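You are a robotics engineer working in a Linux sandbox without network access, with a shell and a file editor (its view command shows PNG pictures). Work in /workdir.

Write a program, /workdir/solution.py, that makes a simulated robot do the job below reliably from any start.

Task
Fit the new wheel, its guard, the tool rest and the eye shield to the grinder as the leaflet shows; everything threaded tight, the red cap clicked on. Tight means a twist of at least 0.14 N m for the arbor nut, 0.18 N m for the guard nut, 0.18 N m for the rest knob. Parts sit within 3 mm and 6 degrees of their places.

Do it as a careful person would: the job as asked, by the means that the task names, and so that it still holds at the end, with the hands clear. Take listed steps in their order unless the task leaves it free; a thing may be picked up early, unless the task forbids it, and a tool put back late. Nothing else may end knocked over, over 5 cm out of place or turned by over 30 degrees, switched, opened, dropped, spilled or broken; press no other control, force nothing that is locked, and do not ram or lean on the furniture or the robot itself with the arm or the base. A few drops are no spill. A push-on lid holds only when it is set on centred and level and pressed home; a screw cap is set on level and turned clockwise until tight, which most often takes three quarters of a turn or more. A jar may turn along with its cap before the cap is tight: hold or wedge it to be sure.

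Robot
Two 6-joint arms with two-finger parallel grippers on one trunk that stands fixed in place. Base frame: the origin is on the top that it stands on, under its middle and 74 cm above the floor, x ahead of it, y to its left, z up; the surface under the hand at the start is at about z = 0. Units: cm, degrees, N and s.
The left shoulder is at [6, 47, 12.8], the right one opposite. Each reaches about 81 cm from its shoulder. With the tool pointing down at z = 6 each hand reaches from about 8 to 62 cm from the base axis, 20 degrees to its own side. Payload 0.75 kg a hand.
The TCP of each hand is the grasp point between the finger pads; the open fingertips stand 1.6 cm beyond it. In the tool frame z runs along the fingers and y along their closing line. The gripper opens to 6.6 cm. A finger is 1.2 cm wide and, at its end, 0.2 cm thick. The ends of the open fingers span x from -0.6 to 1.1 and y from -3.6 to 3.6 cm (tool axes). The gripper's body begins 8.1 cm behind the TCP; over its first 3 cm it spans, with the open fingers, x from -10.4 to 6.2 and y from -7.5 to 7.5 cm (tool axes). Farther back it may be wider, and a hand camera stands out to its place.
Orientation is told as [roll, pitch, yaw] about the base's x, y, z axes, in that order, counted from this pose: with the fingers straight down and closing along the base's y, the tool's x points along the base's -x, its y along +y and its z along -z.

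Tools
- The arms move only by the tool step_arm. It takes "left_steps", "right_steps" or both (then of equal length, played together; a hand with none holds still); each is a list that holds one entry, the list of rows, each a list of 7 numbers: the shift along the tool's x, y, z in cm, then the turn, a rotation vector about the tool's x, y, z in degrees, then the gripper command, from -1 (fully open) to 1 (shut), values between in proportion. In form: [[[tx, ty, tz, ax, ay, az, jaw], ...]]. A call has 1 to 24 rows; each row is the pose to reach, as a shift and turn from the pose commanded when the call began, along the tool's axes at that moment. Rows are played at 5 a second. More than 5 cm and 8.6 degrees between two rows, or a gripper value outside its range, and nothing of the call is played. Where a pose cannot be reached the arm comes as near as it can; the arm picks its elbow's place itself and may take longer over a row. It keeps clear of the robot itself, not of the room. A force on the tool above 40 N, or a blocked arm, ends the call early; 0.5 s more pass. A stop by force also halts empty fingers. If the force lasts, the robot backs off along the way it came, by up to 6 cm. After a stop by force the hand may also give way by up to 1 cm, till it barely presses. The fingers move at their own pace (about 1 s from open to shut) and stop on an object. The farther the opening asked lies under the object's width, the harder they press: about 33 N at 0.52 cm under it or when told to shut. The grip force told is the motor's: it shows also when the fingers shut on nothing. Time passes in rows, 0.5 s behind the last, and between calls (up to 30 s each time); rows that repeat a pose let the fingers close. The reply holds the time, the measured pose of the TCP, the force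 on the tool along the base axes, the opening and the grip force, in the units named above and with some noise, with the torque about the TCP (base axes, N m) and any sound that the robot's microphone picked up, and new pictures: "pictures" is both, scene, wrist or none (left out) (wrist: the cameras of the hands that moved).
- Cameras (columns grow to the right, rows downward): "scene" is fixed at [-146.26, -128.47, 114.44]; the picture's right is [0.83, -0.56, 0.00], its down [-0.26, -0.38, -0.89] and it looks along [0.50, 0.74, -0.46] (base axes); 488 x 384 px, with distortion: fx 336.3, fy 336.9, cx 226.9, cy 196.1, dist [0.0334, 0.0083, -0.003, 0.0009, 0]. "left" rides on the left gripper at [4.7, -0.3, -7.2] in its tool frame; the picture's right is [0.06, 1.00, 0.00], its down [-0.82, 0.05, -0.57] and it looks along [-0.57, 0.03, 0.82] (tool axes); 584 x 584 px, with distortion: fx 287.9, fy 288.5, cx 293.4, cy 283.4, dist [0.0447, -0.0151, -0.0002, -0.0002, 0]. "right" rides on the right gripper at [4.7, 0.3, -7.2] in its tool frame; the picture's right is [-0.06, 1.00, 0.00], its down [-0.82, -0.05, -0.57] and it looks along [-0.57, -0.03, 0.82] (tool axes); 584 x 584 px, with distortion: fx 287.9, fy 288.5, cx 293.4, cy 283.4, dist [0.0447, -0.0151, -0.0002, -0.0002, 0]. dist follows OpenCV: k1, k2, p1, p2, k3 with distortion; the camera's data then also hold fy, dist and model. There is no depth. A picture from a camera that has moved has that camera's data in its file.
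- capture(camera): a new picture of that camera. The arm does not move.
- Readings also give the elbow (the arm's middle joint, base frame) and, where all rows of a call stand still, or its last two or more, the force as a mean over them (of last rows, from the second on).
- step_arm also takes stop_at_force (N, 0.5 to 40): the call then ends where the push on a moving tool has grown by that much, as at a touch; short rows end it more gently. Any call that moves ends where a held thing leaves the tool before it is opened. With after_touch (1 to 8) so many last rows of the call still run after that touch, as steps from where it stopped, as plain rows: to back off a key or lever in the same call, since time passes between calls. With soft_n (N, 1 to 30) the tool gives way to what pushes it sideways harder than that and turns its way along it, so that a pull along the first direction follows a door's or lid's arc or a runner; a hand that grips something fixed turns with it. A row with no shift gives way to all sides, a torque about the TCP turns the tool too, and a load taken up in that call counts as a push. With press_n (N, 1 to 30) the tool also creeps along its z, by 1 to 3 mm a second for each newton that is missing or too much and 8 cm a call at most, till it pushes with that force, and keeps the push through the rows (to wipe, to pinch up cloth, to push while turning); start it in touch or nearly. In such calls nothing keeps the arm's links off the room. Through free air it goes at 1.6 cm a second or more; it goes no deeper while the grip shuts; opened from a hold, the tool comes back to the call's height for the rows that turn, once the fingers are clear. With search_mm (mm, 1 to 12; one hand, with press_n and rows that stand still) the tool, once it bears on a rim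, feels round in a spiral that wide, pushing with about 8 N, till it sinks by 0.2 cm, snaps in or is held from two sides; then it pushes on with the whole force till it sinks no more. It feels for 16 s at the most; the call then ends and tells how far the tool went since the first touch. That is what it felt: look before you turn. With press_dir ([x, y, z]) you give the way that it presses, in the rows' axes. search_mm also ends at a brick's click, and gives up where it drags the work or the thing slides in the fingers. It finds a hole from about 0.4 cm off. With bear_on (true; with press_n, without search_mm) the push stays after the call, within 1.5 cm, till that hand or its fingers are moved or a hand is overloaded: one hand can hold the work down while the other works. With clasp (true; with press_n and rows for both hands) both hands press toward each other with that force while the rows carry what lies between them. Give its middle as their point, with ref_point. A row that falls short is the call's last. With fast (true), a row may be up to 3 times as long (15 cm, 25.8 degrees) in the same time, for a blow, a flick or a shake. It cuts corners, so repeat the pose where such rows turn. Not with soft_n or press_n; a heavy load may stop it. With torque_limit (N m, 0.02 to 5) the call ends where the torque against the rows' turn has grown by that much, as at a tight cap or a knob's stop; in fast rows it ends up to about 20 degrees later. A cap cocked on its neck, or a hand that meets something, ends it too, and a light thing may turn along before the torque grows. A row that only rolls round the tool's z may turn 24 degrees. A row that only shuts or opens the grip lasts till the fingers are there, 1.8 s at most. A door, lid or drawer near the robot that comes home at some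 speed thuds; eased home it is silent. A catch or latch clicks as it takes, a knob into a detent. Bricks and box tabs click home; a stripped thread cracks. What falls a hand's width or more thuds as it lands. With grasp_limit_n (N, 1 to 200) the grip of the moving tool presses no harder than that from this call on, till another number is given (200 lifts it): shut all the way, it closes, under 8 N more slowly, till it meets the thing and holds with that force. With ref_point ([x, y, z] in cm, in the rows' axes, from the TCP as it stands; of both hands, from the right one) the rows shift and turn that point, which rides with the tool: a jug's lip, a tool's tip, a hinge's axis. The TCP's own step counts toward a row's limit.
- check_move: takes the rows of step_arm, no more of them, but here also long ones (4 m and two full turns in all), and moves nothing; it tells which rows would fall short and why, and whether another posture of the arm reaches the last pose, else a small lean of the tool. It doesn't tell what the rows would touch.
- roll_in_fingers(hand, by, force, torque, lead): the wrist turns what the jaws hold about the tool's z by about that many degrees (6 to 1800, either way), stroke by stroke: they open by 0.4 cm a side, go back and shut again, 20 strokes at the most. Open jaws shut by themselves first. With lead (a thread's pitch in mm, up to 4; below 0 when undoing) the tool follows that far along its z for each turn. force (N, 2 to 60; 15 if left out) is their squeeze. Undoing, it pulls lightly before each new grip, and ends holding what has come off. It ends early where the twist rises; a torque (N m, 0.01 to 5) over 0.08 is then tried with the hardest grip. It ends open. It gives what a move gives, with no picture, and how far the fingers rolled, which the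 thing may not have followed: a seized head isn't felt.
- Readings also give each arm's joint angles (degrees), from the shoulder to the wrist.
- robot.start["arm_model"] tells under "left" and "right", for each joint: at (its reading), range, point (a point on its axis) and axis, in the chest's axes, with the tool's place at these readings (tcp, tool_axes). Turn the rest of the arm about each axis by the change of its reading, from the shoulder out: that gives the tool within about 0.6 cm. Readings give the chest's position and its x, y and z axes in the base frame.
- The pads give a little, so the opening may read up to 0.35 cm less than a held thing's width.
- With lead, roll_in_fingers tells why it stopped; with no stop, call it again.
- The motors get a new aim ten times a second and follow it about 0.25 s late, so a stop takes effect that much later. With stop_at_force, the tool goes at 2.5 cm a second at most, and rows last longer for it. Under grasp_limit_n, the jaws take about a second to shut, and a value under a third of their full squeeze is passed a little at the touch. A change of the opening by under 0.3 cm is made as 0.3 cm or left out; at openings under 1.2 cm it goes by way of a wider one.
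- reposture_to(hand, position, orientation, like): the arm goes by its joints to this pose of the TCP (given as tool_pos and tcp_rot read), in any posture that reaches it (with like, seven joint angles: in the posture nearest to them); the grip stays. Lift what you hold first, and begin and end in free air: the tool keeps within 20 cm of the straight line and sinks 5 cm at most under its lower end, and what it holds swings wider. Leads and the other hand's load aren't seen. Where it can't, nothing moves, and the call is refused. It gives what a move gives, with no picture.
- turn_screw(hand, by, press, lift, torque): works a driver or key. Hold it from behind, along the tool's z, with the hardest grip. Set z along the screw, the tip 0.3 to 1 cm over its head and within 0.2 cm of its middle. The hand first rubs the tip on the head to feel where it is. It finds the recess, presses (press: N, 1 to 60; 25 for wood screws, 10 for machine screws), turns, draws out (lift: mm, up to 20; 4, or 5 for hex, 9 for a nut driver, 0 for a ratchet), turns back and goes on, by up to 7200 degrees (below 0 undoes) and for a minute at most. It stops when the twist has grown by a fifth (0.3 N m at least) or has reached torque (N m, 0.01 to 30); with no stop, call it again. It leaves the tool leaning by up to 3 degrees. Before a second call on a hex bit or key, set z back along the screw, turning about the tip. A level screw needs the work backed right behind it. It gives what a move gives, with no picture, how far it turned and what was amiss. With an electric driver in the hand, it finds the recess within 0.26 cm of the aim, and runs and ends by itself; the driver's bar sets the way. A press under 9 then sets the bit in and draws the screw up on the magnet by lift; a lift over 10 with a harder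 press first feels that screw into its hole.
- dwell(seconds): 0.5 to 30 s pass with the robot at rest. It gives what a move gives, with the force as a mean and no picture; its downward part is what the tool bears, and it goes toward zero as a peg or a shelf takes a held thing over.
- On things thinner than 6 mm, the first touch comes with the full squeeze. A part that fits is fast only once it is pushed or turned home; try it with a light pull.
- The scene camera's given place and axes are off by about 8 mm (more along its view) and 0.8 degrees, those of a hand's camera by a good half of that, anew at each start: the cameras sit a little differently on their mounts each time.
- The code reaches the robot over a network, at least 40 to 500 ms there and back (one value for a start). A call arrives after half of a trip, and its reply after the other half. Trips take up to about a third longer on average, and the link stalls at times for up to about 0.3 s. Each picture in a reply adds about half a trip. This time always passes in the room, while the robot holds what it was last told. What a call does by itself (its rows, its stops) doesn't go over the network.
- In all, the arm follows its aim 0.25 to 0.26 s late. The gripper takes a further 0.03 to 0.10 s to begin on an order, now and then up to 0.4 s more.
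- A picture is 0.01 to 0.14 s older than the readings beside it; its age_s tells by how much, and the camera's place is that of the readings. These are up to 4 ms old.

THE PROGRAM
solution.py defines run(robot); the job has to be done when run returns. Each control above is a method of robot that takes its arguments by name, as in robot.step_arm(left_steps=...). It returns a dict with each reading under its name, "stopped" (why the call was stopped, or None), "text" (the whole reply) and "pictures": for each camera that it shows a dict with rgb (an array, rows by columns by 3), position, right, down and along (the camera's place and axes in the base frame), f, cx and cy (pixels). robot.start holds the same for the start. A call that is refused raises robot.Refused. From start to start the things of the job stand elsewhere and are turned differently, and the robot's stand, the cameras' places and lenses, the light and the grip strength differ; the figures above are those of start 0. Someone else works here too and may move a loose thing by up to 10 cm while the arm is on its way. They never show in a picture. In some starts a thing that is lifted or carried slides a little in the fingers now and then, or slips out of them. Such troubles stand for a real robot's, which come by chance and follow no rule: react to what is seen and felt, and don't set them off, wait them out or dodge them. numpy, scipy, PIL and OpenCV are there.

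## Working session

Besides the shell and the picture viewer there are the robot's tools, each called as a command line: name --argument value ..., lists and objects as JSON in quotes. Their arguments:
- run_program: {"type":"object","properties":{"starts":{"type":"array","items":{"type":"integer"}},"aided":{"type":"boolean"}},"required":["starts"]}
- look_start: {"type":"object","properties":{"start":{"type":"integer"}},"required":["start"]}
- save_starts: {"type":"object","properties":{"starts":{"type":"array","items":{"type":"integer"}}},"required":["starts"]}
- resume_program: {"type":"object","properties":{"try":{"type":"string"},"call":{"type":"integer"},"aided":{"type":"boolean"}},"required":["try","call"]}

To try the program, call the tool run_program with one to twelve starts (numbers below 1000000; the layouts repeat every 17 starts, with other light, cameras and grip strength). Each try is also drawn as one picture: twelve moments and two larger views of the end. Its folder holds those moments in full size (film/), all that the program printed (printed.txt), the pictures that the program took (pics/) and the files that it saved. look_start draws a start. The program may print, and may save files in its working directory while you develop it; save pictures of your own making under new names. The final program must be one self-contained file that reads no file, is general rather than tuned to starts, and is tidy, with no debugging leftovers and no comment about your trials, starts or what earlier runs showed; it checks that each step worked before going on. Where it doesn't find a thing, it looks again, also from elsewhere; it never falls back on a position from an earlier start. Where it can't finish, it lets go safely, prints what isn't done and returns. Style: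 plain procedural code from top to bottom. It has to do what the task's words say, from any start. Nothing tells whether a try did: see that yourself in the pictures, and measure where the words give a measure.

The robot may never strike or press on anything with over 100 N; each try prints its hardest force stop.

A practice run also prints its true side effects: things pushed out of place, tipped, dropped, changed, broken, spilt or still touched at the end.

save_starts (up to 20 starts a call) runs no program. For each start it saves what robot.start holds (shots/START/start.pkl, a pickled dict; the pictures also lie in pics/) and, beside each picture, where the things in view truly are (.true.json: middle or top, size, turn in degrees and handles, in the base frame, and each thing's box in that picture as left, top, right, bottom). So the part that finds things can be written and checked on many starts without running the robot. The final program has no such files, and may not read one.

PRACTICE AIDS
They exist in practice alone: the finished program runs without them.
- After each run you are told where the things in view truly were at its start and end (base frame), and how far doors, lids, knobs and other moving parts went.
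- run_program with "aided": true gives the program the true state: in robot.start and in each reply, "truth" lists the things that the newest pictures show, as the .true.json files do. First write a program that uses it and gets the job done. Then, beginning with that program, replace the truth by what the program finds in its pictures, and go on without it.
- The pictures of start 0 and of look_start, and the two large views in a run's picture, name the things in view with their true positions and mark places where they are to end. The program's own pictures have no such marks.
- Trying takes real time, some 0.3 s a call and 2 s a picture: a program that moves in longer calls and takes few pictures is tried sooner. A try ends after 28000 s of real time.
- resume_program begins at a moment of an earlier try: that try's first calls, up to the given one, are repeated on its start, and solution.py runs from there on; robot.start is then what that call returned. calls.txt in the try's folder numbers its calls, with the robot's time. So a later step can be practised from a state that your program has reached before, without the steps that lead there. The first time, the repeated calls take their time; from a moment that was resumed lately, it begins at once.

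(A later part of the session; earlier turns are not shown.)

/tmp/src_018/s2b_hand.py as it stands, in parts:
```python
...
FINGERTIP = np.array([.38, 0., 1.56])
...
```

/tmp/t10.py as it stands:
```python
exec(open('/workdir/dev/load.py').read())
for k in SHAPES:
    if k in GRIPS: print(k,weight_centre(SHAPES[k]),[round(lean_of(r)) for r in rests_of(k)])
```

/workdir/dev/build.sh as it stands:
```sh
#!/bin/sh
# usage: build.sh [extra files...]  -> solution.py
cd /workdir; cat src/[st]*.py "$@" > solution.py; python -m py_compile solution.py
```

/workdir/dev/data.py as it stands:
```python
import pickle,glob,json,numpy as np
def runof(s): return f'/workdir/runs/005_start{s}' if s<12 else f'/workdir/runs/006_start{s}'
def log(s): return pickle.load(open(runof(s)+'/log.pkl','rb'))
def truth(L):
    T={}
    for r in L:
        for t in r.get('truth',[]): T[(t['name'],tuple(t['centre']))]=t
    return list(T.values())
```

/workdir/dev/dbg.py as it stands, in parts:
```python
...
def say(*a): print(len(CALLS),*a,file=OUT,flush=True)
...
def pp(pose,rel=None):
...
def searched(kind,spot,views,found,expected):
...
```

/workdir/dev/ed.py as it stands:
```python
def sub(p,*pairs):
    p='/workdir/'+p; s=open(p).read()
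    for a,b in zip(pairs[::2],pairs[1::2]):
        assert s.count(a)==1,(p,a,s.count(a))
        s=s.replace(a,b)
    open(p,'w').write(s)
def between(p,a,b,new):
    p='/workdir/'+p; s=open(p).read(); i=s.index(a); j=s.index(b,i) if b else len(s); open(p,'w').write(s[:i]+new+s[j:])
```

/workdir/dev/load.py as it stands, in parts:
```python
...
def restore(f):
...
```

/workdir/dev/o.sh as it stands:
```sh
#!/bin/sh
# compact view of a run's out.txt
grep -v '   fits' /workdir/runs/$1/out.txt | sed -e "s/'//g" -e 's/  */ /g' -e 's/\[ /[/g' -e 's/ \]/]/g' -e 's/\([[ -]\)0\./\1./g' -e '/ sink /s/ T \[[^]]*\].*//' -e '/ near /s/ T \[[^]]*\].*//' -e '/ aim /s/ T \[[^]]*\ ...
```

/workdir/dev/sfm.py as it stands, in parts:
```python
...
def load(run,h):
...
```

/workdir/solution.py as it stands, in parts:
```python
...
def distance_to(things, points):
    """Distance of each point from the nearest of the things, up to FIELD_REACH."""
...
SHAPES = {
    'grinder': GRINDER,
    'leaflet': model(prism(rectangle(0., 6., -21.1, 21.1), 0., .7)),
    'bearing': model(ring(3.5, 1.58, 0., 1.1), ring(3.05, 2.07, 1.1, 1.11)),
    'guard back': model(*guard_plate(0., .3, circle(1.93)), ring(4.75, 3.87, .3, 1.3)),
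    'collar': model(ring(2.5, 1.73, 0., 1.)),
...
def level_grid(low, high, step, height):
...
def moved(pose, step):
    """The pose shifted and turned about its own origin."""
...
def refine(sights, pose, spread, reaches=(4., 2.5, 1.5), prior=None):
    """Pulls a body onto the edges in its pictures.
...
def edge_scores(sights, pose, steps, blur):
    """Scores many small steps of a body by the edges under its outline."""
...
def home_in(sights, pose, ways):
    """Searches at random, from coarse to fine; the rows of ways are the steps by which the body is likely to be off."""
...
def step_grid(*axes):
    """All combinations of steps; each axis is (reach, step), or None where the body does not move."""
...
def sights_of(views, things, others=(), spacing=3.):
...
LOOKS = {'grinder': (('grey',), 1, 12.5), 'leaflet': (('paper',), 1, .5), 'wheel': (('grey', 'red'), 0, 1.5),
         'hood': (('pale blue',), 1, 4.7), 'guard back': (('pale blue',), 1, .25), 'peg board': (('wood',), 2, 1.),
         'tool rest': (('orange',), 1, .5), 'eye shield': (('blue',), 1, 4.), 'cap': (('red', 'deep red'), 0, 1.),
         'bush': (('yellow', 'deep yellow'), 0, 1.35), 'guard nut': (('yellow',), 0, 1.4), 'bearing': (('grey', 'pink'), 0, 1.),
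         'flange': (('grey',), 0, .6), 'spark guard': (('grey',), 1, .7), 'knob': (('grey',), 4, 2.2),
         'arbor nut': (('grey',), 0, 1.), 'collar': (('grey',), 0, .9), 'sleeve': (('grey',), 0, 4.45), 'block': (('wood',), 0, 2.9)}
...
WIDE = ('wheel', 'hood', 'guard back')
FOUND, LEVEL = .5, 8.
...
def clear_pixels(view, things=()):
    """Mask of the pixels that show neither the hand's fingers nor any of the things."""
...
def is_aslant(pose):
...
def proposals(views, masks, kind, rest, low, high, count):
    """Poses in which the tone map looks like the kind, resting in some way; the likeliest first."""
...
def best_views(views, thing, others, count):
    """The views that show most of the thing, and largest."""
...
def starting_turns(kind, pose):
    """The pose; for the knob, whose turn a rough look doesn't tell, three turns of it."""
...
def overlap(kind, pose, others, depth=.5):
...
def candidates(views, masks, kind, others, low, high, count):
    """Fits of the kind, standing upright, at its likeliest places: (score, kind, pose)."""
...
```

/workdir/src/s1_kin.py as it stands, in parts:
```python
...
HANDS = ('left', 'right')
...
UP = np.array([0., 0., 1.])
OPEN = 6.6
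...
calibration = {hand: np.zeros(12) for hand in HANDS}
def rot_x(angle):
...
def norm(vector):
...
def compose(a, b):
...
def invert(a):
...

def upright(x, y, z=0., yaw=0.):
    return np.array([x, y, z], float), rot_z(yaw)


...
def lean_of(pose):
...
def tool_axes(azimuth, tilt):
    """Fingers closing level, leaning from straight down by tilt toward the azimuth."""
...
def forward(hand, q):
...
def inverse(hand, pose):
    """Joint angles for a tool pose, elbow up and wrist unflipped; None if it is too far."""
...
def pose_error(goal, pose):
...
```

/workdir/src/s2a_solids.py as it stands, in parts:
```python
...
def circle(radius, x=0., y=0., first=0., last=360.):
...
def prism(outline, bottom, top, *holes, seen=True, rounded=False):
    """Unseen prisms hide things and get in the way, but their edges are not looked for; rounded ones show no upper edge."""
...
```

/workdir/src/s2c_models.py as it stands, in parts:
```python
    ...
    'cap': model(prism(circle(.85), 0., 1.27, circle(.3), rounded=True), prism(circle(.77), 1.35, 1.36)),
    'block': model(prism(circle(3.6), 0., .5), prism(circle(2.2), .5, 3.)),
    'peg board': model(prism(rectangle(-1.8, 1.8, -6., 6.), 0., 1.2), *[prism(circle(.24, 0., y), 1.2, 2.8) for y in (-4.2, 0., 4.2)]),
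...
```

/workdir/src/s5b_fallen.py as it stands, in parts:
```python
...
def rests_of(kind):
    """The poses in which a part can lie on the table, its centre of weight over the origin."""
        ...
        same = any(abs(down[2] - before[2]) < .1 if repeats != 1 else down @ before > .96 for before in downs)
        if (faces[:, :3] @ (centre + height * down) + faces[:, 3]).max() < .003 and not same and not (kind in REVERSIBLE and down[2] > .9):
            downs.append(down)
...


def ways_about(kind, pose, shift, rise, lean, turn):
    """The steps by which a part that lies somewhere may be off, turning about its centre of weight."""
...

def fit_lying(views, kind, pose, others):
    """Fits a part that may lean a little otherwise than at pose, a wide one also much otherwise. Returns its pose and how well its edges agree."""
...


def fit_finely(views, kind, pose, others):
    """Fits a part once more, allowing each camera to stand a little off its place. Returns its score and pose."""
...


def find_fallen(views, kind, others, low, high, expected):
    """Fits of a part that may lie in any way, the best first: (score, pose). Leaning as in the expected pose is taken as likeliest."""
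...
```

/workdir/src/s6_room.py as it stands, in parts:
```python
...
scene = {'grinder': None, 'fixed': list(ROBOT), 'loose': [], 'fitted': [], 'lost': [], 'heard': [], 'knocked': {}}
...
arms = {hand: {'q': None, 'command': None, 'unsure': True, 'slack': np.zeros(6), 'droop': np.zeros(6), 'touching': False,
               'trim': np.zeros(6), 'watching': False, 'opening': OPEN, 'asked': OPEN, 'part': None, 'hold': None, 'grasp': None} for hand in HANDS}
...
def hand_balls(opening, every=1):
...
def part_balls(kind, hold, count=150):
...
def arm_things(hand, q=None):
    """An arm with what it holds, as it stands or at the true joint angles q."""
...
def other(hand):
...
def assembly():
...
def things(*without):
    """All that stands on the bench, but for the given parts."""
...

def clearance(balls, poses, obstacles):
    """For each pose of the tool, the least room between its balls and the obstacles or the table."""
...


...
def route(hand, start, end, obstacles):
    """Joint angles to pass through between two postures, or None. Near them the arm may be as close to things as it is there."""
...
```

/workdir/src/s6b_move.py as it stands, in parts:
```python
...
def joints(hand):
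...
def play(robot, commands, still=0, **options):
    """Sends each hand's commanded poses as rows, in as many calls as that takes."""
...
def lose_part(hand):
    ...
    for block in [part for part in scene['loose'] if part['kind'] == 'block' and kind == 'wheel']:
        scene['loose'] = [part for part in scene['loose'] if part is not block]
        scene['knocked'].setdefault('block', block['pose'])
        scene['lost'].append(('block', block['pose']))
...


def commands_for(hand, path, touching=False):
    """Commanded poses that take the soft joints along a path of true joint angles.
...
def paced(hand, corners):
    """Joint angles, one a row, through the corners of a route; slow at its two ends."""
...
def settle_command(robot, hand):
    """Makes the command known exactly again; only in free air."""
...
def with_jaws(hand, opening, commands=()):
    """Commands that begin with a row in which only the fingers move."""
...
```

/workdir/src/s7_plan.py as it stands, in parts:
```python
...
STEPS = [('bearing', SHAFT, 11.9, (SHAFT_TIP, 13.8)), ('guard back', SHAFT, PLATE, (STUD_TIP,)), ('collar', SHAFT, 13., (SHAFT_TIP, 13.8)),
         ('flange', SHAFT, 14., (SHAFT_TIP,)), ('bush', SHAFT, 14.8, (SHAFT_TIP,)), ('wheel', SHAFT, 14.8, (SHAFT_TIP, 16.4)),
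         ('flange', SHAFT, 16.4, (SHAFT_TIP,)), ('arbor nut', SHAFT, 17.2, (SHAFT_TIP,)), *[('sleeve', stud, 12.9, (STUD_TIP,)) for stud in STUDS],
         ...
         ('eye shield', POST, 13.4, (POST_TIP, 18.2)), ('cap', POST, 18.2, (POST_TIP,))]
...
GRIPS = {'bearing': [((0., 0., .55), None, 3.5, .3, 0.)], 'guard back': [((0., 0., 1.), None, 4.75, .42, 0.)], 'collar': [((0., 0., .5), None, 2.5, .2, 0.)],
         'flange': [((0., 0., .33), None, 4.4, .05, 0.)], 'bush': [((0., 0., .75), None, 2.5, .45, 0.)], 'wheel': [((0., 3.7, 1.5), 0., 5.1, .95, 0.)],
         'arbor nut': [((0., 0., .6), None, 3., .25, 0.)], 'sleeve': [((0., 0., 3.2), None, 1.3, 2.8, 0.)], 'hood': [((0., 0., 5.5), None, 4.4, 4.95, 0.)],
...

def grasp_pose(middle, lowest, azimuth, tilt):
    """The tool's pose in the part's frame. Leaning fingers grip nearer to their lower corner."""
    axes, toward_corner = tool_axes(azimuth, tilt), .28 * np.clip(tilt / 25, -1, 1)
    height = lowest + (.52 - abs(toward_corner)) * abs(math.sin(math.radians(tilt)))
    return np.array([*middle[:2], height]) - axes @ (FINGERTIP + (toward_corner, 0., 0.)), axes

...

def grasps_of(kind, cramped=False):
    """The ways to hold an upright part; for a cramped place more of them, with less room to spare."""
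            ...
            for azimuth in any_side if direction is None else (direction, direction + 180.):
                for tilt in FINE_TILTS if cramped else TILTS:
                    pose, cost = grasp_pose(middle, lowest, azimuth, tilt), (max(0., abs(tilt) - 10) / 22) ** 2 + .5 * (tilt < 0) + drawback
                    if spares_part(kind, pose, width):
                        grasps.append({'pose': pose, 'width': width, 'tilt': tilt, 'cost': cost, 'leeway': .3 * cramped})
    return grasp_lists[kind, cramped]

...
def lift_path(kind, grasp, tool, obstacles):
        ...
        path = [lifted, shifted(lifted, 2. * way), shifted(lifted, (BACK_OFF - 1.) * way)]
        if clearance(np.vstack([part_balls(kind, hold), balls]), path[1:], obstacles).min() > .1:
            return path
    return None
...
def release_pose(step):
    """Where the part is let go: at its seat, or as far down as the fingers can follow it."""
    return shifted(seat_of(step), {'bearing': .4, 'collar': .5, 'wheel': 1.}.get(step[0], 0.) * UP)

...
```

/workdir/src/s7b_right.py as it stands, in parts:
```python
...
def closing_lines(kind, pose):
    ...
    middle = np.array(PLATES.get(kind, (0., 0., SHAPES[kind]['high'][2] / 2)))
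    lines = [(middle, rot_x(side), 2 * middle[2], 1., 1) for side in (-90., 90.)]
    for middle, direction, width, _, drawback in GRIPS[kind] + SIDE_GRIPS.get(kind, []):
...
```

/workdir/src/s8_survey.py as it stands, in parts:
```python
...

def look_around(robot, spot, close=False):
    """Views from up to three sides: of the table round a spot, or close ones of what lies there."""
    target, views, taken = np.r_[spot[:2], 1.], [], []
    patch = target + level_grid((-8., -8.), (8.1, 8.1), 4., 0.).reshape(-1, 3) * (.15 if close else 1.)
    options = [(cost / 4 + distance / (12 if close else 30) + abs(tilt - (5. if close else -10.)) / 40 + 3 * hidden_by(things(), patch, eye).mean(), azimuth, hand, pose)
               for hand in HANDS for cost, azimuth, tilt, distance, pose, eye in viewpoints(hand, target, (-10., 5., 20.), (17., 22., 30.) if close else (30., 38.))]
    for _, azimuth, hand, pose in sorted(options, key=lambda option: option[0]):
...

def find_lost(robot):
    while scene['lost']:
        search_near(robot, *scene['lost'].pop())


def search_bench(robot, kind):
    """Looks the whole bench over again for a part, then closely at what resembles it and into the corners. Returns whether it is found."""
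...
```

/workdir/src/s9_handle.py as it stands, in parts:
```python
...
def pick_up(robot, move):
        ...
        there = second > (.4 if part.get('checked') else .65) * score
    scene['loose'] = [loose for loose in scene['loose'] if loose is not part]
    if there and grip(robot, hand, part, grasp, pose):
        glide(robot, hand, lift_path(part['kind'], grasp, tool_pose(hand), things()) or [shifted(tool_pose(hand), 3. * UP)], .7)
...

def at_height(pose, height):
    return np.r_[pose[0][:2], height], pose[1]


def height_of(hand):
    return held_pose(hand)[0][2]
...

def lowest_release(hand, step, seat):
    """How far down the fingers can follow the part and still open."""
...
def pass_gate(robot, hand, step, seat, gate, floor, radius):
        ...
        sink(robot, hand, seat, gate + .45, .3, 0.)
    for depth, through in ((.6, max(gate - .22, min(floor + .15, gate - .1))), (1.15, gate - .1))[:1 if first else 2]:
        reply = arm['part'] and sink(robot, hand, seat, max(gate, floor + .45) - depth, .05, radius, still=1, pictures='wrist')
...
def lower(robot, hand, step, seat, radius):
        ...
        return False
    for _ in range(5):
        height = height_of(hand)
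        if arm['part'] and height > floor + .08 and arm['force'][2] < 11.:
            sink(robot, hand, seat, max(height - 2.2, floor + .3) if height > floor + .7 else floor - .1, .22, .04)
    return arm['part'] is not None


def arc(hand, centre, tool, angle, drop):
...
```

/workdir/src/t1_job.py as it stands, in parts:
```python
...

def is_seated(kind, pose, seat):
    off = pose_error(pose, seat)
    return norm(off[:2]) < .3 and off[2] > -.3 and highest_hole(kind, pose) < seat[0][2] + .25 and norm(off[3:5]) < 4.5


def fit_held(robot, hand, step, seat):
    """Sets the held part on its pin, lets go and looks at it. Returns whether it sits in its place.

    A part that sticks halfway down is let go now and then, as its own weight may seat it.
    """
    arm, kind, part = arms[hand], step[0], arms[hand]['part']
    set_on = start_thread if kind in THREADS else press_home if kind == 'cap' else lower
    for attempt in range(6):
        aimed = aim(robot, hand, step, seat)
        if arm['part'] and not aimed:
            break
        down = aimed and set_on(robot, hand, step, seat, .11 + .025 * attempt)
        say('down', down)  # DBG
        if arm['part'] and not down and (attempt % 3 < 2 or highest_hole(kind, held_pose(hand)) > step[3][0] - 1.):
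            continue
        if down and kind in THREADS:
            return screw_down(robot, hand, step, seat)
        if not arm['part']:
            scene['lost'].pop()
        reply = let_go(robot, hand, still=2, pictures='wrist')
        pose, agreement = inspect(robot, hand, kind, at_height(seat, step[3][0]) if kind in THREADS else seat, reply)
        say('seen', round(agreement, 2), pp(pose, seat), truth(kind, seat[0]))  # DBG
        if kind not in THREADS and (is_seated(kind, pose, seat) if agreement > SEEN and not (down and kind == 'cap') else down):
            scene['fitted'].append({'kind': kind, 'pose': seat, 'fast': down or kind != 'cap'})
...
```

```bash
cd /workdir; cp -r src /tmp/src_020; cat > /tmp/e1.py <<'E'
exec(open('/workdir/dev/ed.py').read())
sub('src/s2c_models.py',"prism(circle(3.6), 0., .5), prism(circle(2.2), .5, 3.)","prism(circle(3.6), 0., .9), prism(circle(2.2), .9, 2.92)")
sub('src/s5b_fallen.py',".max() < .003 and",".max() < (.05 if kind == 'knob' else .003) and")
sub('src/s7_plan.py',"'wheel': [((0., 3.7, 1.5), 0., 5.1, .95, 0.)]","'wheel': [((0., 3.7, 1.5), 0., 5.1, .62, 0.)]",
 '''def grasp_pose(middle, lowest, azimuth, tilt):
    """The tool's pose in the part's frame. Leaning fingers grip nearer to their lower corner."""
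    axes, toward_corner = tool_axes(azimuth, tilt), .28 * np.clip(tilt / 25, -1, 1)
    height = lowest + (.52 - abs(toward_corner)) * abs(math.sin(math.radians(tilt)))
''','''def grasp_pose(kind, middle, lowest, azimuth, tilt):
    """The tool's pose in the part's frame. Leaning fingers grip nearer to their lower corner; in the wheel's hole, one stays in the middle."""
    axes, toward_corner = tool_axes(azimuth, tilt), (-.17 if kind == 'wheel' else .28) * np.clip(tilt / 25, -1, 1)
    height = lowest + (.52 - toward_corner * np.sign(tilt)) * abs(math.sin(math.radians(tilt)))
''',"grasp_pose(middle, lowest, azimuth, tilt), (max","grasp_pose(kind, middle, lowest, azimuth, tilt), (max",
 """        if clearance(np.vstack([part_balls(kind, hold), balls]), path[1:], obstacles).min() > .1:
""","""        rooms = clearance(np.vstack([part_balls(kind, hold), balls]), [tool] + path[1:], obstacles)
        if rooms[1:].min() > min(.1, rooms[0] - .1):
""")
sub('src/s7b_right.py',"    lines = [(middle, rot_x(side), 2 * middle[2], 1., 1) for side in (-90., 90.)]","    lines = [(middle, rot_x(side), 2 * middle[2], 1., 1) for side in (-90., 90.) if middle[2] < 1.]")
E
python /tmp/e1.py; python /tmp/t10.py | grep 'knob\|block'; cat > /tmp/t11.py <<'E'
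exec(open('/workdir/dev/load.py').read())
for g in grasps_of('wheel'): print(g['tilt'],g['pose'][0]+g['pose'][1]@FINGERTIP,round(g['cost'],2))
for s in (15,4,8,0,1):
    restore(f'runs/020_start{s}/after4.pkl'); step=STEPS[5]
    parts=[p for p in scene['loose'] if p['kind']=='wheel']; m=plan_move(step,parts); h=m['hand']; print(s,m['cost'],h,m['grasp']['tilt'],m.get('staged'))
    arms[h].update(grasp=m['grasp'],hold=invert(m['grasp']['pose'])); seat=seat_of(step)[0],m['to'][1]; scene['loose'].remove(parts[0])
    H=seat[0][2]+np.arange(0,1.6,.1)
    for e in (0,EASE): print(clearance(hand_balls(5.1+2*e),[tool_for(h,at_height(seat,z)) for z in H],things()))
E
OMP_NUM_THREADS=1 python /tmp/t11.py
```

```text
knob [-0.    0.    1.38] [180, 77, 90, 70, 0, 129]
block [-0.    0.    1.11] [0, 180, 125]
0.0 [0.   3.7  0.62] 0.0
10.0 [-0.07  3.7   0.71] 0.0
-10.0 [0.07 3.7  0.71] 0.5
0.0 [0.   3.7  0.62] 0.0
10.0 [0.07 3.7  0.71] 0.0
-10.0 [-0.07  3.7   0.71] 0.5Traceback (most recent call last):
  File "/tmp/t11.py", line 5, in <module>
    parts=[p for p in scene['loose'] if p['kind']=='wheel']; m=plan_move(step,parts); h=m['hand']; print(s,m['cost'],h,m['grasp']['tilt'],m.get('staged'))
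                                                                                        ~^^^^^^^^
KeyError: 'hand'
```

```bash
cd /workdir; cat > /tmp/e2.py <<'E'
exec(open('/workdir/dev/ed.py').read())
sub('src/s7_plan.py',"0., 5.1, .62, 0.)]","0., 5.1, .8, 0.)]",
 '''def grasp_pose(kind, middle, lowest, azimuth, tilt):
    """The tool's pose in the part's frame. Leaning fingers grip nearer to their lower corner; in the wheel's hole, one stays in the middle."""
    axes, toward_corner = tool_axes(azimuth, tilt), (-.17 if kind == 'wheel' else .28) * np.clip(tilt / 25, -1, 1)
    height = lowest + (.52 - toward_corner * np.sign(tilt)) * abs(math.sin(math.radians(tilt)))
''','''def grasp_pose(middle, lowest, azimuth, tilt):
    """The tool's pose in the part's frame. Leaning fingers grip nearer to their lower corner."""
    axes, toward_corner = tool_axes(azimuth, tilt), .28 * np.clip(tilt / 25, -1, 1)
    height = lowest + (.52 - abs(toward_corner)) * abs(math.sin(math.radians(tilt)))
''','''                for tilt in FINE_TILTS if cramped else TILTS:
                    pose, cost = grasp_pose(kind, middle, lowest, azimuth, tilt), (max(0., abs(tilt) - 10) / 22) ** 2 + .5 * (tilt < 0) + drawback
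                    if spares_part(kind, pose, width):
                        grasps.append({'pose': pose, 'width': width, 'tilt': tilt, 'cost': cost, 'leeway': .3 * cramped})
''','''                for tilt in FINE_TILTS if cramped or kind == 'wheel' else TILTS:
                    pose = grasp_pose(middle, lowest, azimuth, tilt)
                    if spares_part(kind, pose, width):
                        grasps.append({'pose': pose, 'width': width, 'tilt': tilt, 'cost': tilt_cost(kind, tilt) + drawback, 'leeway': .3 * cramped})
''','def grasps_of(','''def tilt_cost(kind, tilt):
    """What speaks against leaning fingers; one that leans in the wheel's hole wedges itself out of it."""
    return (max(0., abs(tilt) - 10) / (5. if kind == 'wheel' else 22.)) ** 2 + .5 * (tilt < 0)


def grasps_of(''')
E
python /tmp/e2.py; cat > /tmp/t11.py <<'E'
exec(open('/workdir/dev/load.py').read())
print([g['tilt'] for g in grasps_of('wheel')])
for r in sys.argv[1:]:
    restore(f'runs/{r}/after4.pkl'); step=STEPS[5]; t=time.time(); out=[]
    for k in range(3):
        parts=[p for p in scene['loose'] if p['kind']=='wheel']; m=plan_move(step,parts)
        if m['cost']==math.inf: out.append('none'); break
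        h=m['hand']; q=inverse(h,compose(at_height(m['to'],20.7 if not m.get('staged') else 0.),m['grasp']['pose']))
        out.append(f"{m['cost']:.1f} {h} t{m['grasp']['tilt']} to {m['to'][0].round()} q{q.round()}")
        if not m.get('staged'): break
        parts[0]['pose']=m['to']
    print(r,scene['grinder'][0].round(),*out,round(time.time()-t),sep=' | ',flush=True)
E
export OMP_NUM_THREADS=1; python /tmp/t11.py 020_start{0,1,3,4,7,8,11,12} > /tmp/o1 & python /tmp/t11.py 020_start{13,14,15,16} 018_start{2,5,6,9,10} > /tmp/o2; wait; cat /tmp/o1 /tmp/o2
```

```text
[np.float64(-35.0), np.float64(-30.0), np.float64(-25.0), np.float64(-20.0), np.float64(-15.0), np.float64(-10.0), np.float64(-5.0), np.float64(0.0), np.float64(5.0), np.float64(10.0), np.float64(15.0), np.float64(20.0), np.float64(25.0), np.float64(30.0), np.float64(35.0), np.float64(40.0), np.float64(45.0), np.float64(-30.0), np.float64(-25.0), np.float64(-20.0), np.float64(-15.0), np.float64(-10.0), np.float64(-5.0), np.float64(0.0), np.float64(5.0), np.float64(10.0), np.float64(15.0), np.float64(20.0), np.float64(25.0), np.float64(30.0), np.float64(35.0), np.float64(40.0), np.float64(45.0)]
020_start0 | [40. -2. -0.] | 12.4 left t25.0 to [40. -2. 16.] q[-55.  31.  47.   8.  78. -19.] | 5
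020_start1 | [ 40. -22.  -0.] | 14.4 left t10.0 to [26.  2.  0.] q[-68.  26.  94.  11.  57. -74.] | 11.9 right t25.0 to [ 40. -22.  16.] q[ 23.  12.  77.  24.  84. -73.] | 8
020_start3 | [40. -2. -0.] | 12.5 left t25.0 to [40. -2. 16.] q[-54.  32.  45.   8.  79. -18.] | 4
020_start4 | [40. -2. -0.] | 12.6 left t25.0 to [40. -2. 16.] q[-54.  33.  45.   8.  79. -18.] | 4
020_start7 | [35.  4. -0.] | 12.0 left t25.0 to [35.  4. 16.] q[-47.  27.  55. -19.  82.  48.] | 4
020_start8 | [41. -2. -0.] | 12.8 left t25.0 to [41. -2. 16.] q[-54.  35.  41.   7.  80. -17.] | 4
020_start11 | [36. -7. -0.] | 13.6 left t25.0 to [36. -7. 16.] q[-62.  40.  32.  -9.  85.  21.] | 4
020_start12 | [34.  3. -0.] | 12.0 left t25.0 to [34.  3. 16.] q[-47.  27.  54. -19.  82.  48.] | 3
[np.float64(-35.0), np.float64(-30.0), np.float64(-25.0), np.float64(-20.0), np.float64(-15.0), np.float64(-10.0), np.float64(-5.0), np.float64(0.0), np.float64(5.0), np.float64(10.0), np.float64(15.0), np.float64(20.0), np.float64(25.0), np.float64(30.0), np.float64(35.0), np.float64(40.0), np.float64(45.0), np.float64(-30.0), np.float64(-25.0), np.float64(-20.0), np.float64(-15.0), np.float64(-10.0), np.float64(-5.0), np.float64(0.0), np.float64(5.0), np.float64(10.0), np.float64(15.0), np.float64(20.0), np.float64(25.0), np.float64(30.0), np.float64(35.0), np.float64(40.0), np.float64(45.0)]
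020_start13 | [35.  3. -0.] | 12.1 left t25.0 to [35.  3. 16.] q[-65.  22.  62.  12.  74. -29.] | 3
020_start14 | [35. -7. -0.] | 13.3 left t25.0 to [35. -7. 16.] q[-62.  38.  35.  -9.  83.  21.] | 4
020_start15 | [41. -2. -0.] | 12.6 left t25.0 to [41. -2. 16.] q[-54.  33.  44.   8.  79. -18.] | 5
020_start16 | [40. -2. -0.] | 12.5 left t25.0 to [40. -2. 16.] q[-55.  32.  45.   8.  79. -19.] | 4
018_start2 | [35.  3. -0.] | 12.1 left t25.0 to [35.  3. 16.] q[-47.  28.  53. -19.  83.  49.] | 3
018_start5 | [35.  3. -0.] | 12.1 left t25.0 to [35.  3. 16.] q[-46.  29.  52. -19.  83.  49.] | 3
018_start6 | [36.  3. -0.] | 12.1 left t25.0 to [36.  3. 16.] q[-64.  23.  61.  12.  74. -30.] | 4
018_start9 | [34.  3. -0.] | 12.1 left t25.0 to [34.  3. 16.] q[-48.  28.  52. -19.  83.  48.] | 5
018_start10 | [40.  3. -0.] | 12.1 left t25.0 to [40.  3. 16.] q[-53.  22.  62.  -8.  72.  20.] | 5
```

```bash
cd /workdir; sed -i "s/'collar': .5, 'wheel': 1.}/'collar': .5, 'wheel': 1.35}/" src/s7_plan.py; sed -i '/^print(\[g/d' /tmp/t11.py
export OMP_NUM_THREADS=1; python /tmp/t11.py 020_start{0,1,3,4,7,8,11,12} > /tmp/o1 & python /tmp/t11.py 020_start{13,14,15,16} 018_start{2,5,6,9,10} > /tmp/o2; wait; cat /tmp/o1 /tmp/o2; for s in 1 12 13 7; do sh dev/o.sh 020_start$s 170 | awk '/=====/{f=($3=="wheel")} f' | grep 'sink\|floor\|seen\|measured'; done
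```

```text
020_start0 | [40. -2. -0.] | 6.4 left t0.0 to [24. 10.  0.] q[-61.  16. 111.   0.  54. -61.] | 3.9 right t15.0 to [40. -2. 16.] q[ 54.  32.  43.   7.  91. -29.] | 13
020_start1 | [ 40. -22.  -0.] | 4.8 left t10.0 to [26.  2.  0.] q[-68.  26.  94.  11.  57. -74.] | 2.3 right t10.0 to [ 40. -22.  16.] q[ 32.   5.  84.  10.  91. -88.] | 6
020_start3 | [40. -2. -0.] | 6.4 left t0.0 to [22.  0.  0.] q[ -72.   28.   90.    0.   62. -108.] | 3.9 right t15.0 to [40. -2. 16.] q[ 54.  33.  42.   7.  92. -29.] | 13
020_start4 | [40. -2. -0.] | 6.6 left t10.0 to [16. -6.  0.] q[-82.  35.  78.  11.  66. -87.] | 4.1 right t15.0 to [40. -2. 16.] q[ 53.  34.  40. -10.  94.  39.] | 11
020_start7 | [35.  4. -0.] | 2.5 left t10.0 to [35.  4. 16.] q[-55.  24.  56.  -9.  95.  63.] | 3
020_start8 | [41. -2. -0.] | 6.5 left t10.0 to [22. 10.  0.] q[ -73.   17.  109.   10.   60. -127.] | 4.0 right t15.0 to [41. -2. 16.] q[ 53.  33.  41.   8.  92. -30.] | 11
020_start11 | [36. -7. -0.] | 4.8 left t10.0 to [14. 10.  0.] q[-82.   9. 121.  13.  49. -90.] | 2.3 right t10.0 to [36. -7. 16.] q[ 52.  19.  64.   9.  93. -68.] | 9
020_start12 | [34.  3. -0.] | 2.5 left t10.0 to [34.  3. 16.] q[-58.  25.  55.  -6.  92.  37.] | 3
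020_start13 | [35.  3. -0.] | 2.6 left t10.0 to [35.  3. 16.] q[-58.  26.  53.  -6.  93.  38.] | 2
020_start14 | [35. -7. -0.] | 4.8 left t10.0 to [18. -2.  0.] q[ -81.   31.   85.   11.   67. -109.] | 2.3 right t10.0 to [35. -7. 16.] q[ 52.  18.  65.   9.  93. -68.] | 14
020_start15 | [41. -2. -0.] | 6.6 left t0.0 to [14.  6.  0.] q[-77.  16. 110.   0.  54. -77.] | 4.1 right t15.0 to [41. -2. 16.] q[ 53.  34.  39. -10.  95.  39.] | 10
020_start16 | [40. -2. -0.] | 6.4 left t0.0 to [16. 10.  0.] q[-73.  11. 118.   0.  51. -73.] | 3.9 right t15.0 to [40. -2. 16.] q[ 53.  33.  42.   8.  92. -30.] | 11
018_start2 | [35.  3. -0.] | 2.5 left t10.0 to [35.  3. 16.] q[-58.  25.  55.  -6.  92.  38.] | 3
018_start5 | [35.  3. -0.] | 2.6 left t10.0 to [35.  3. 16.] q[-57.  25.  54.  -6.  93.  38.] | 2
018_start6 | [36.  3. -0.] | 2.7 left t10.0 to [36.  3. 16.] q[-57.  27.  52.  -6.  94.  38.] | 3
018_start9 | [34.  3. -0.] | 2.6 left t10.0 to [34.  3. 16.] q[-58.  25.  54.  -6.  93.  38.] | 3
018_start10 | [40.  3. -0.] | 3.7 left t15.0 to [40.  3. 16.] q[-53.  31.  46.  -8.  90.  31.] | 2
144 measured .69 [-.03 -.07 -.05 -.03 .05 .] [40.14 -22.25 19.38] l0.2 y35 true [40.3 -22.0] z19.2 y-160 t0
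144 floor 1.0999999999999996
145 sink 18.45 [-.04 .01 3.69] F [7. 6. .1]
146 sink 17.4 [-.12 -.08 2.75] F [5.3 4.8 -1.1]
147 measured .68 [-. . -.01 .1 .08 .] [40.08 -22.29 17.55] l0.2 y36 true [40.2 -22.0] z17.4 y-160 t0
148 sink 16.85 [-.06 .03 2.2] F [2.9 1.7 -.4]
149 sink 15.8 [-.09 .04 1.] F [.3 1.8 5.6]
151 seen .67 [-.03 .09 -.05] rot [-.5 . .] true [40.3 -21.9] z14.7 y-159 t0
131 measured .69 [-.04 -.1 -.14 -.48 -.35 .] [34.31 3.11 19.04] l0.1 y60 true [35.2 3.1] z18.9 y-66 t0
131 floor 1.0
132 sink 18.45 [-.06 .03 3.49] F [6.2 -9.1 -.3]
133 sink 17.4 [-.02 .15 2.25] F [7.5 -9.1 -.8]
134 measured .64 [.02 . .04 -.06 -.24 -.] [34.38 3.22 17.07] l0.3 y60 true [35.3 3.2] z16.8 y-66 t1
135 sink 15.8 [-.14 .04 1.05] F [5.6 -8.5 .3]
137 seen .62 [-.09 .06 -.02] rot [-.7 -.4 -.] true [35.2 3.1] z14.7 y-66 t0
140 measured .6 [.09 -.11 -.18 -2.16 -2.88 -.01] [35.01 2.66 18.88] l3.1 y-48 true [35.4 2.9] z18.1 y-158 t4
142 measured .7 [.12 -.04 -.16 -.35 -.57 .] [34.99 2.81 19.17] l0.6 y-49 true [35.3 3.0] z18.9 y-158 t1
142 floor 1.0999999999999996
143 sink 18.45 [. .03 3.64] F [.9 -2.4 .1]
144 sink 17.4 [-.01 .03 2.06] F [2.2 -3.7 -1.7]
145 measured .65 [.03 -.02 .04 -.35 .22 .] [34.83 2.83 16.76] l0.4 y-49 true [35.2 3.0] z16.5 y-158 t1
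146 sink 15.8 [.04 .11 .73] F [3.9 -5.3 -.5]
148 seen .69 [.07 .08 -.09] rot [-.1 -.1 -.] true [35.4 3.1] z14.7 y-158 t0
132 measured .67 [.02 -.12 -.01 -.3 -.42 .] [34.43 3.64 18.91] l0.5 y61 true [35.0 3.0] z18.7 y-60 t1
132 floor 1.0
133 sink 18.45 [-.13 .03 3.98] F [5.3 -8.6 -1.]
134 sink 17.4 [-.07 .06 2.56] F [4.5 -7.6 -2.]
135 measured .66 [-. -.01 -.01 -.13 -.04 .] [34.67 3.61 17.38] l0.0 y61 true [35.2 3.0] z17.2 y-60 t1
136 sink 16.85 [-.05 .05 2.12] F [5.9 -9.1 -.4]
137 sink 15.8 [-.09 .04 1.01] F [4.2 -6.2 -2.7]
139 seen .67 [-.08 .03 -.08] rot [.1 .2 .] true [35.2 3.0] z14.7 y-59 t0
```

```bash
cd /workdir; cat > /tmp/e3.py <<'E'
exec(open('/workdir/dev/ed.py').read())
sub('src/s7_plan.py',"0., 5.1, .8, 0.)]","0., 5.1, .85, 0.)]","'wheel': 1.35}","'wheel': 1.3}")
between('src/s5b_fallen.py','def fit_lying','def fit_finely','''def fit_lying(views, kind, pose, others, sizes):
    """Fits a part that may lean otherwise than at pose, in rounds of the given sizes (1: by some ten degrees)."""
    shape, turn = SHAPES[kind], 8. * (LOOKS[kind][1] > 0 or is_aslant(pose))
    for size in sizes:
        ways = ways_about(kind, pose, .6 * size, (1. if kind in WIDE else .2) * size, 10. * size, turn)
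        pose = home_in(sights_of(views, [(shape, pose)], others, 5. if kind in WIDE else 2.5), pose, ways)
    return refine(sights_of(views, [(shape, pose)], others, 2.), pose, ways, (2.5, 1.5))[0]


''')
between('src/s5b_fallen.py','def find_fallen',None,'''def roughly_best(views, kind, poses, others, steps, count):
    """The poses that fit best, each after the best of some steps."""
    rough = []
    for pose in poses:
        scores = edge_scores(sights_of(views, [(SHAPES[kind], pose)], others, 4.), pose, steps, 1.5)
        rough.append((scores.max(), moved(pose, steps[scores.argmax()])))
    return [pose for _, pose in sorted(rough, key=lambda entry: -entry[0])[:count]]


def ranked(views, kind, fits, others, expected):
    """Scores fits of a part, the best first: (score, pose). Leaning as in the expected pose is taken as likeliest."""
    found = []
    for rank, pose in enumerate(fits):
        near = best_views(views, (SHAPES[kind], pose), others, 4)
        if near and not overlap(kind, pose, others, 1.) and all(norm(pose_error(pose, before) / (.2, .2, .2, 4., 4., 4.)) > 1 for before in fits[:rank]):
            score, pose = fit_finely(near, kind, pose, others)
            found.append((score * (1 - .15 * (len(near) < min(2, len(views)))) + .04 * (pose[1][:, 2] @ expected[1][:, 2] > .7), pose))
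    return sorted(found, key=lambda entry: -entry[0])


def find_fallen(views, kind, others, low, high, expected):
    """Ranked fits of a part that may lie on the table in any way."""
    masks = [clear_pixels(view, others) for view in views]
    fits = [pose for _, _, pose in sorted(candidates(views, masks, kind, others, low, high, 8), key=lambda entry: -entry[0])[:4]]
    for rest in rests_of(kind) + [upright(0., 0., 1.5)] * (kind in WIDE):
        aslant = is_aslant(rest)
        steps = step_grid((1., .2), (1., .2), None, None, None, (7., 7.) if LOOKS[kind][1] or aslant else None)
        poses = [start for pose in proposals(views, masks, kind, rest, low, high, 60 if aslant else 8) for start in starting_turns(kind, pose)[:1 if aslant else 3]]
        for start in roughly_best(views, kind, poses, others, steps, 6 if aslant else 3):
            near = best_views(views, (SHAPES[kind], start), others, 4)
            if len(near) > 1:
                pose = fit_lying(near, kind, start, others, (1., .6, .25) if kind in WIDE else (.5,))
                fits += [pose] * int(lean_of(pose) > (0. if kind in WIDE else LEVEL))
    return ranked(views, kind, fits, others, expected)


def find_perched(views, kind, others, seat, tip):
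    """Ranked fits of a part that may lie anywhere on top of the grinder, or hang on its pin between the tip and its seat."""
    heights, repeats, perches = np.arange(17.7, 12.4, -.1), LOOKS[kind][1], []
    for spot in np.r_[scene['grinder'][0][:2], 0.] + level_grid((-10., -10.), (10.1, 10.1), 2., 0.).reshape(-1, 3):
        solid = distance_to(assembly(), spot + (heights[:, None] - .05) * UP) < 0
        perches += [spot + heights[solid.argmax()] * UP] * int(solid.any())
    hanging = [start for height in np.arange(seat[0][2], tip + .3, .5) for start in starting_turns(kind, at_height(seat, height))]
    starts = roughly_best(views, kind, hanging, others, step_grid((.2, .1), (.2, .1), (.2, .2)), 3)
    for rest in rests_of(kind):
        yaws = np.arange(0., 360., 20.) if is_aslant(rest) else np.arange(0., 360. / repeats, 15.) if repeats else (0.,)
        steps = step_grid((1., .2), (1., .2), (.6, .3), None, None, (6., 6.) if len(yaws) > 1 else None)
        starts += roughly_best(views, kind, [compose(upright(*perch, yaw), rest) for perch in perches for yaw in yaws], [], steps, 8)
    return ranked(views, kind, [fit_lying(views, kind, start, others, (1., .4)) for start in starts], others, seat)
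''')
sub('src/s9_handle.py','''def at_height(pose, height):
    return np.r_[pose[0][:2], height], pose[1]


''','')
sub('src/s1_kin.py','def upright(','''def at_height(pose, height):
    return np.r_[pose[0][:2], height], pose[1]


def upright(''')
sub('src/s8_survey.py','''def look_around(robot, spot, close=False):
    """Views from up to three sides: of the table round a spot, or close ones of what lies there."""
    target, views, taken = np.r_[spot[:2], 1.], [], []
''','''def look_around(robot, spot, close=False, height=1.):
    """Views from up to three sides: of the table round a spot, or close ones of what lies there, also at a height."""
    target, views, taken = np.r_[spot[:2], height], [], []
''',"(17., 22., 30.) if close else (30., 38.))]","distances)]",
"    options = [(cost / 4","    distances = (26., 30.) if height > 1. else (17., 22., 30.) if close else (30., 38.)\n    options = [(cost / 4",
'''def find_lost(robot):
    while scene['lost']:
        search_near(robot, *scene['lost'].pop())


''','')
sub('src/t1_job.py','''def is_seated(kind, pose, seat):
    off = pose_error(pose, seat)
    return norm(off[:2]) < .3 and off[2] > -.3 and highest_hole(kind, pose) < seat[0][2] + .25 and norm(off[3:5]) < 4.5
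''','''def is_seated(kind, pose, seat):
    off, turns = pose_error(pose, seat), LOOKS[kind][1] == 1
    askew = math.degrees(math.acos(min(1., pose[1][:, 2] @ seat[1][:, 2]))) > 4.5 or turns and abs(off[5]) > 15.
    return norm(off[:2]) < .3 and off[2] > -.3 and highest_hole(kind, pose) < seat[0][2] + .25 and not askew


def search_grinder(robot, step):
    """Looks for a step's part on top of the grinder. Returns whether it is found."""
    kind, views = step[0], look_around(robot, scene['grinder'][0], True, 18.5)
    for view in views:
        anchor(view, [])
    found = find_perched(views, kind, things(), seat_of(step), step[3][0]) if views else []
    searched(kind, seat_of(step)[0], views, found, seat_of(step))  # DBG
    scene['loose'] += [{'kind': kind, 'pose': pose, 'checked': True} for score, pose in found[:1] if score > FOUND]
    return bool(found) and found[0][0] > FOUND


def find_lost(robot, step=None):
    """Looks for what has moved or slipped: on the table, and then on the grinder if it fell near that."""
    while scene['lost']:
        kind, pose = scene['lost'].pop()
        if search_near(robot, kind, pose):
            continue
        if kind == 'block':
            scene['loose'].append({'kind': kind, 'pose': pose})
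        elif step and pose[0][2] > 11. and norm((pose[0] - scene['grinder'][0])[:2]) < 22.:
            search_grinder(robot, step)
''','''        find_lost(robot)
        if all(part['kind'] != kind for part in scene['loose']) and not search_bench(robot, kind):
            return False
        parts = [part for part in scene['loose'] if part['kind'] == kind]
''','''        find_lost(robot, step)
        if all(part['kind'] != kind for part in scene['loose']) and not search_bench(robot, kind):
            return False
        parts = [part for part in scene['loose'] if part['kind'] == kind]
        for part in parts:
            if kind not in THREADS and kind != 'cap' and is_seated(kind, part['pose'], seat_of(step)):
                forget(part)
                scene['fitted'].append({'kind': kind, 'pose': seat_of(step), 'fast': True})
                return True
        parts = [part for part in parts if part['pose'][0][2] > 11.] or parts
''','''    for _ in range(5):
        find_lost(robot)
        if all(part['kind'] != kind for part in scene['loose']) and not search_near(robot, kind, home):
            return False
        part = next(part for part in scene['loose'] if part['kind'] == kind)
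''','''    for _ in range(5):
        last = [part['pose'] for part in scene['loose'] if part['kind'] == kind] + [pose for _, pose in scene['lost']] + [home]
        scene.update(loose=[part for part in scene['loose'] if part['kind'] != kind], lost=[])
        if not search_near(robot, kind, last[0]) and not search_bench(robot, kind):
            return False
        part = scene['loose'][-1]
''')
sub('src/s9_handle.py',"    scene['loose'] = [loose for loose in scene['loose'] if loose is not part]\n","    forget(part)\n",
"""    for depth, through in ((.6, max(""","""    for depth, through in ((.27 + 3 * radius, max(""","def lowest_release(hand, step, seat)","def lowest_release(hand, seat)","lowest_release(hand, step, seat)","lowest_release(hand, seat)")
sub('src/s6b_move.py',"        scene['loose'] = [part for part in scene['loose'] if part is not block]\n","        forget(block)\n")
sub('src/s6_room.py','def clearance(','''def forget(part):
    scene['loose'] = [loose for loose in scene['loose'] if loose is not part]


def clearance(''')
E
python /tmp/e3.py; sh dev/build.sh dev/dbg.py; python dev/lint.py solution.py; grep -n "def pose_error" -A3 src/s1_kin.py
```

```text
unused globals ['os', 'restore', 'shot', 'z']
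unused in started {'robot'}
143:def pose_error(goal, pose):
144-    return np.r_[goal[0] - pose[0], vec_of(goal[1] @ pose[1].T)]
145-
146-
```

```bash
cd /workdir; cat > dev/drop2.py <<'E'


real_bring=bring; DROPS=[]; RNG=np.random.default_rng(int(os.getcwd().split('start')[-1].split('_')[0])+500)
def bring(robot,hand,step,seat):
    if step in DROPS or len([d for d in DROPS if d=='x'])>=6 or time.time()-T0>5200: return real_bring(robot,hand,step,seat)
    DROPS.append(step)
    if RNG.random()>(.05 if step[0] in WIDE else .36): return real_bring(robot,hand,step,seat)
    if arms[hand]['unsure']: settle_command(robot,hand)
    goal=inverse(hand,tool_for(hand,at_height(seat,max(step[3][0]+2.7,19.8))))
    corners=goal is not None and route(hand,joints(hand),goal,things()+arm_things(other(hand)))
    if not corners: return real_bring(robot,hand,step,seat)
    DROPS.append('x'); path=paced(hand,corners)
    far=np.array([norm((compose(forward(hand,q),arms[hand]['hold'])[0]-seat[0])[:2]) for q in path])
    want=0. if step[0] in WIDE else RNG.choice([0.,2.,4.,6.,8.,11.,15.],p=[.12,.2,.2,.18,.12,.1,.08]); k=int(np.argmax(far<=want+.5)) if want else len(path)-1
    play(robot,{hand:commands_for(hand,path[:k+1])})
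    if arms[hand]['part']:
        say('#### drop',step[0],round(far[k],1)); w=arms[hand]['grasp']['width']; lose_part(hand); play(robot,with_jaws(hand,min(OPEN,w+.7)),still=3)
    return False
E
sh dev/build.sh dev/dbg.py dev/drop2.py; cat > /tmp/t12.py <<'E'
exec(open('/workdir/dev/load.py').read())
# dry run of the perched search on stored work views
import glob
f=sorted(glob.glob('runs/020_start12/seen*.pkl'))
for g in f[6:8]+f[-3:-2]:
    d=pickle.load(open(g,'rb')); calibration.update(d['cal']); restore('runs/020_start12/after0.pkl'); scene['fitted']=d['fitted']; scene['loose']=[]
    step=[s for s in STEPS if s[0]==d['kind'] and abs(seat_of(s)[0][2]-d['pose'][0][2])<1.2][0]; t=time.time()
    r=find_perched(d['views'],d['kind'],things(),seat_of(step),step[3][0]); print(d['kind'],pp(d['pose']),[(round(s,2),pp(p)) for s,p in r[:3]],round(time.time()-t),flush=True)
for h in HANDS: arms[h]['q']=inverse(h,sided(h,*PARKED))
for x,y in ((40,-2),(35,3),(40,-22),(35,-7)):
    target=np.array([x,y,18.5]); print([(h,len(list(viewpoints(h,target,(-10.,5.,20.),(26.,30.))))) for h in HANDS])
E
OMP_NUM_THREADS=1 python /tmp/t12.py
```

```text
flange [34.46  3.02 16.51] l0.6 y-72 [(np.float64(0.8), '[34.46  3.04 17.23] l179.9 y0'), (np.float64(0.76), '[31.    9.85 15.57] l90.4 y-118'), (np.float64(0.7), '[30.92 11.16 15.89] l90.9 y64')] 15
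arbor nut [34.44  3.01 18.08] l0.1 y-18 [(np.float64(0.42), '[32.13  9.08 16.04] l9.7 y0'), (np.float64(0.41), '[33.74  1.96 17.42] l6.5 y0')] 8
spark guard [26.59  9.29 12.6 ] l0.6 y0 [(np.float64(0.64), '[26.59  9.27 12.59] l1.8 y1'), (np.float64(0.51), '[39.3   2.17 19.3 ] l98.8 y-23'), (np.float64(0.34), '[29.81 -0.53 17.48] l63.5 y129')] 64
[('left', 13), ('right', 23)]
[('left', 30), ('right', 16)]
[('left', 0), ('right', 50)]
[('left', 12), ('right', 35)]
```

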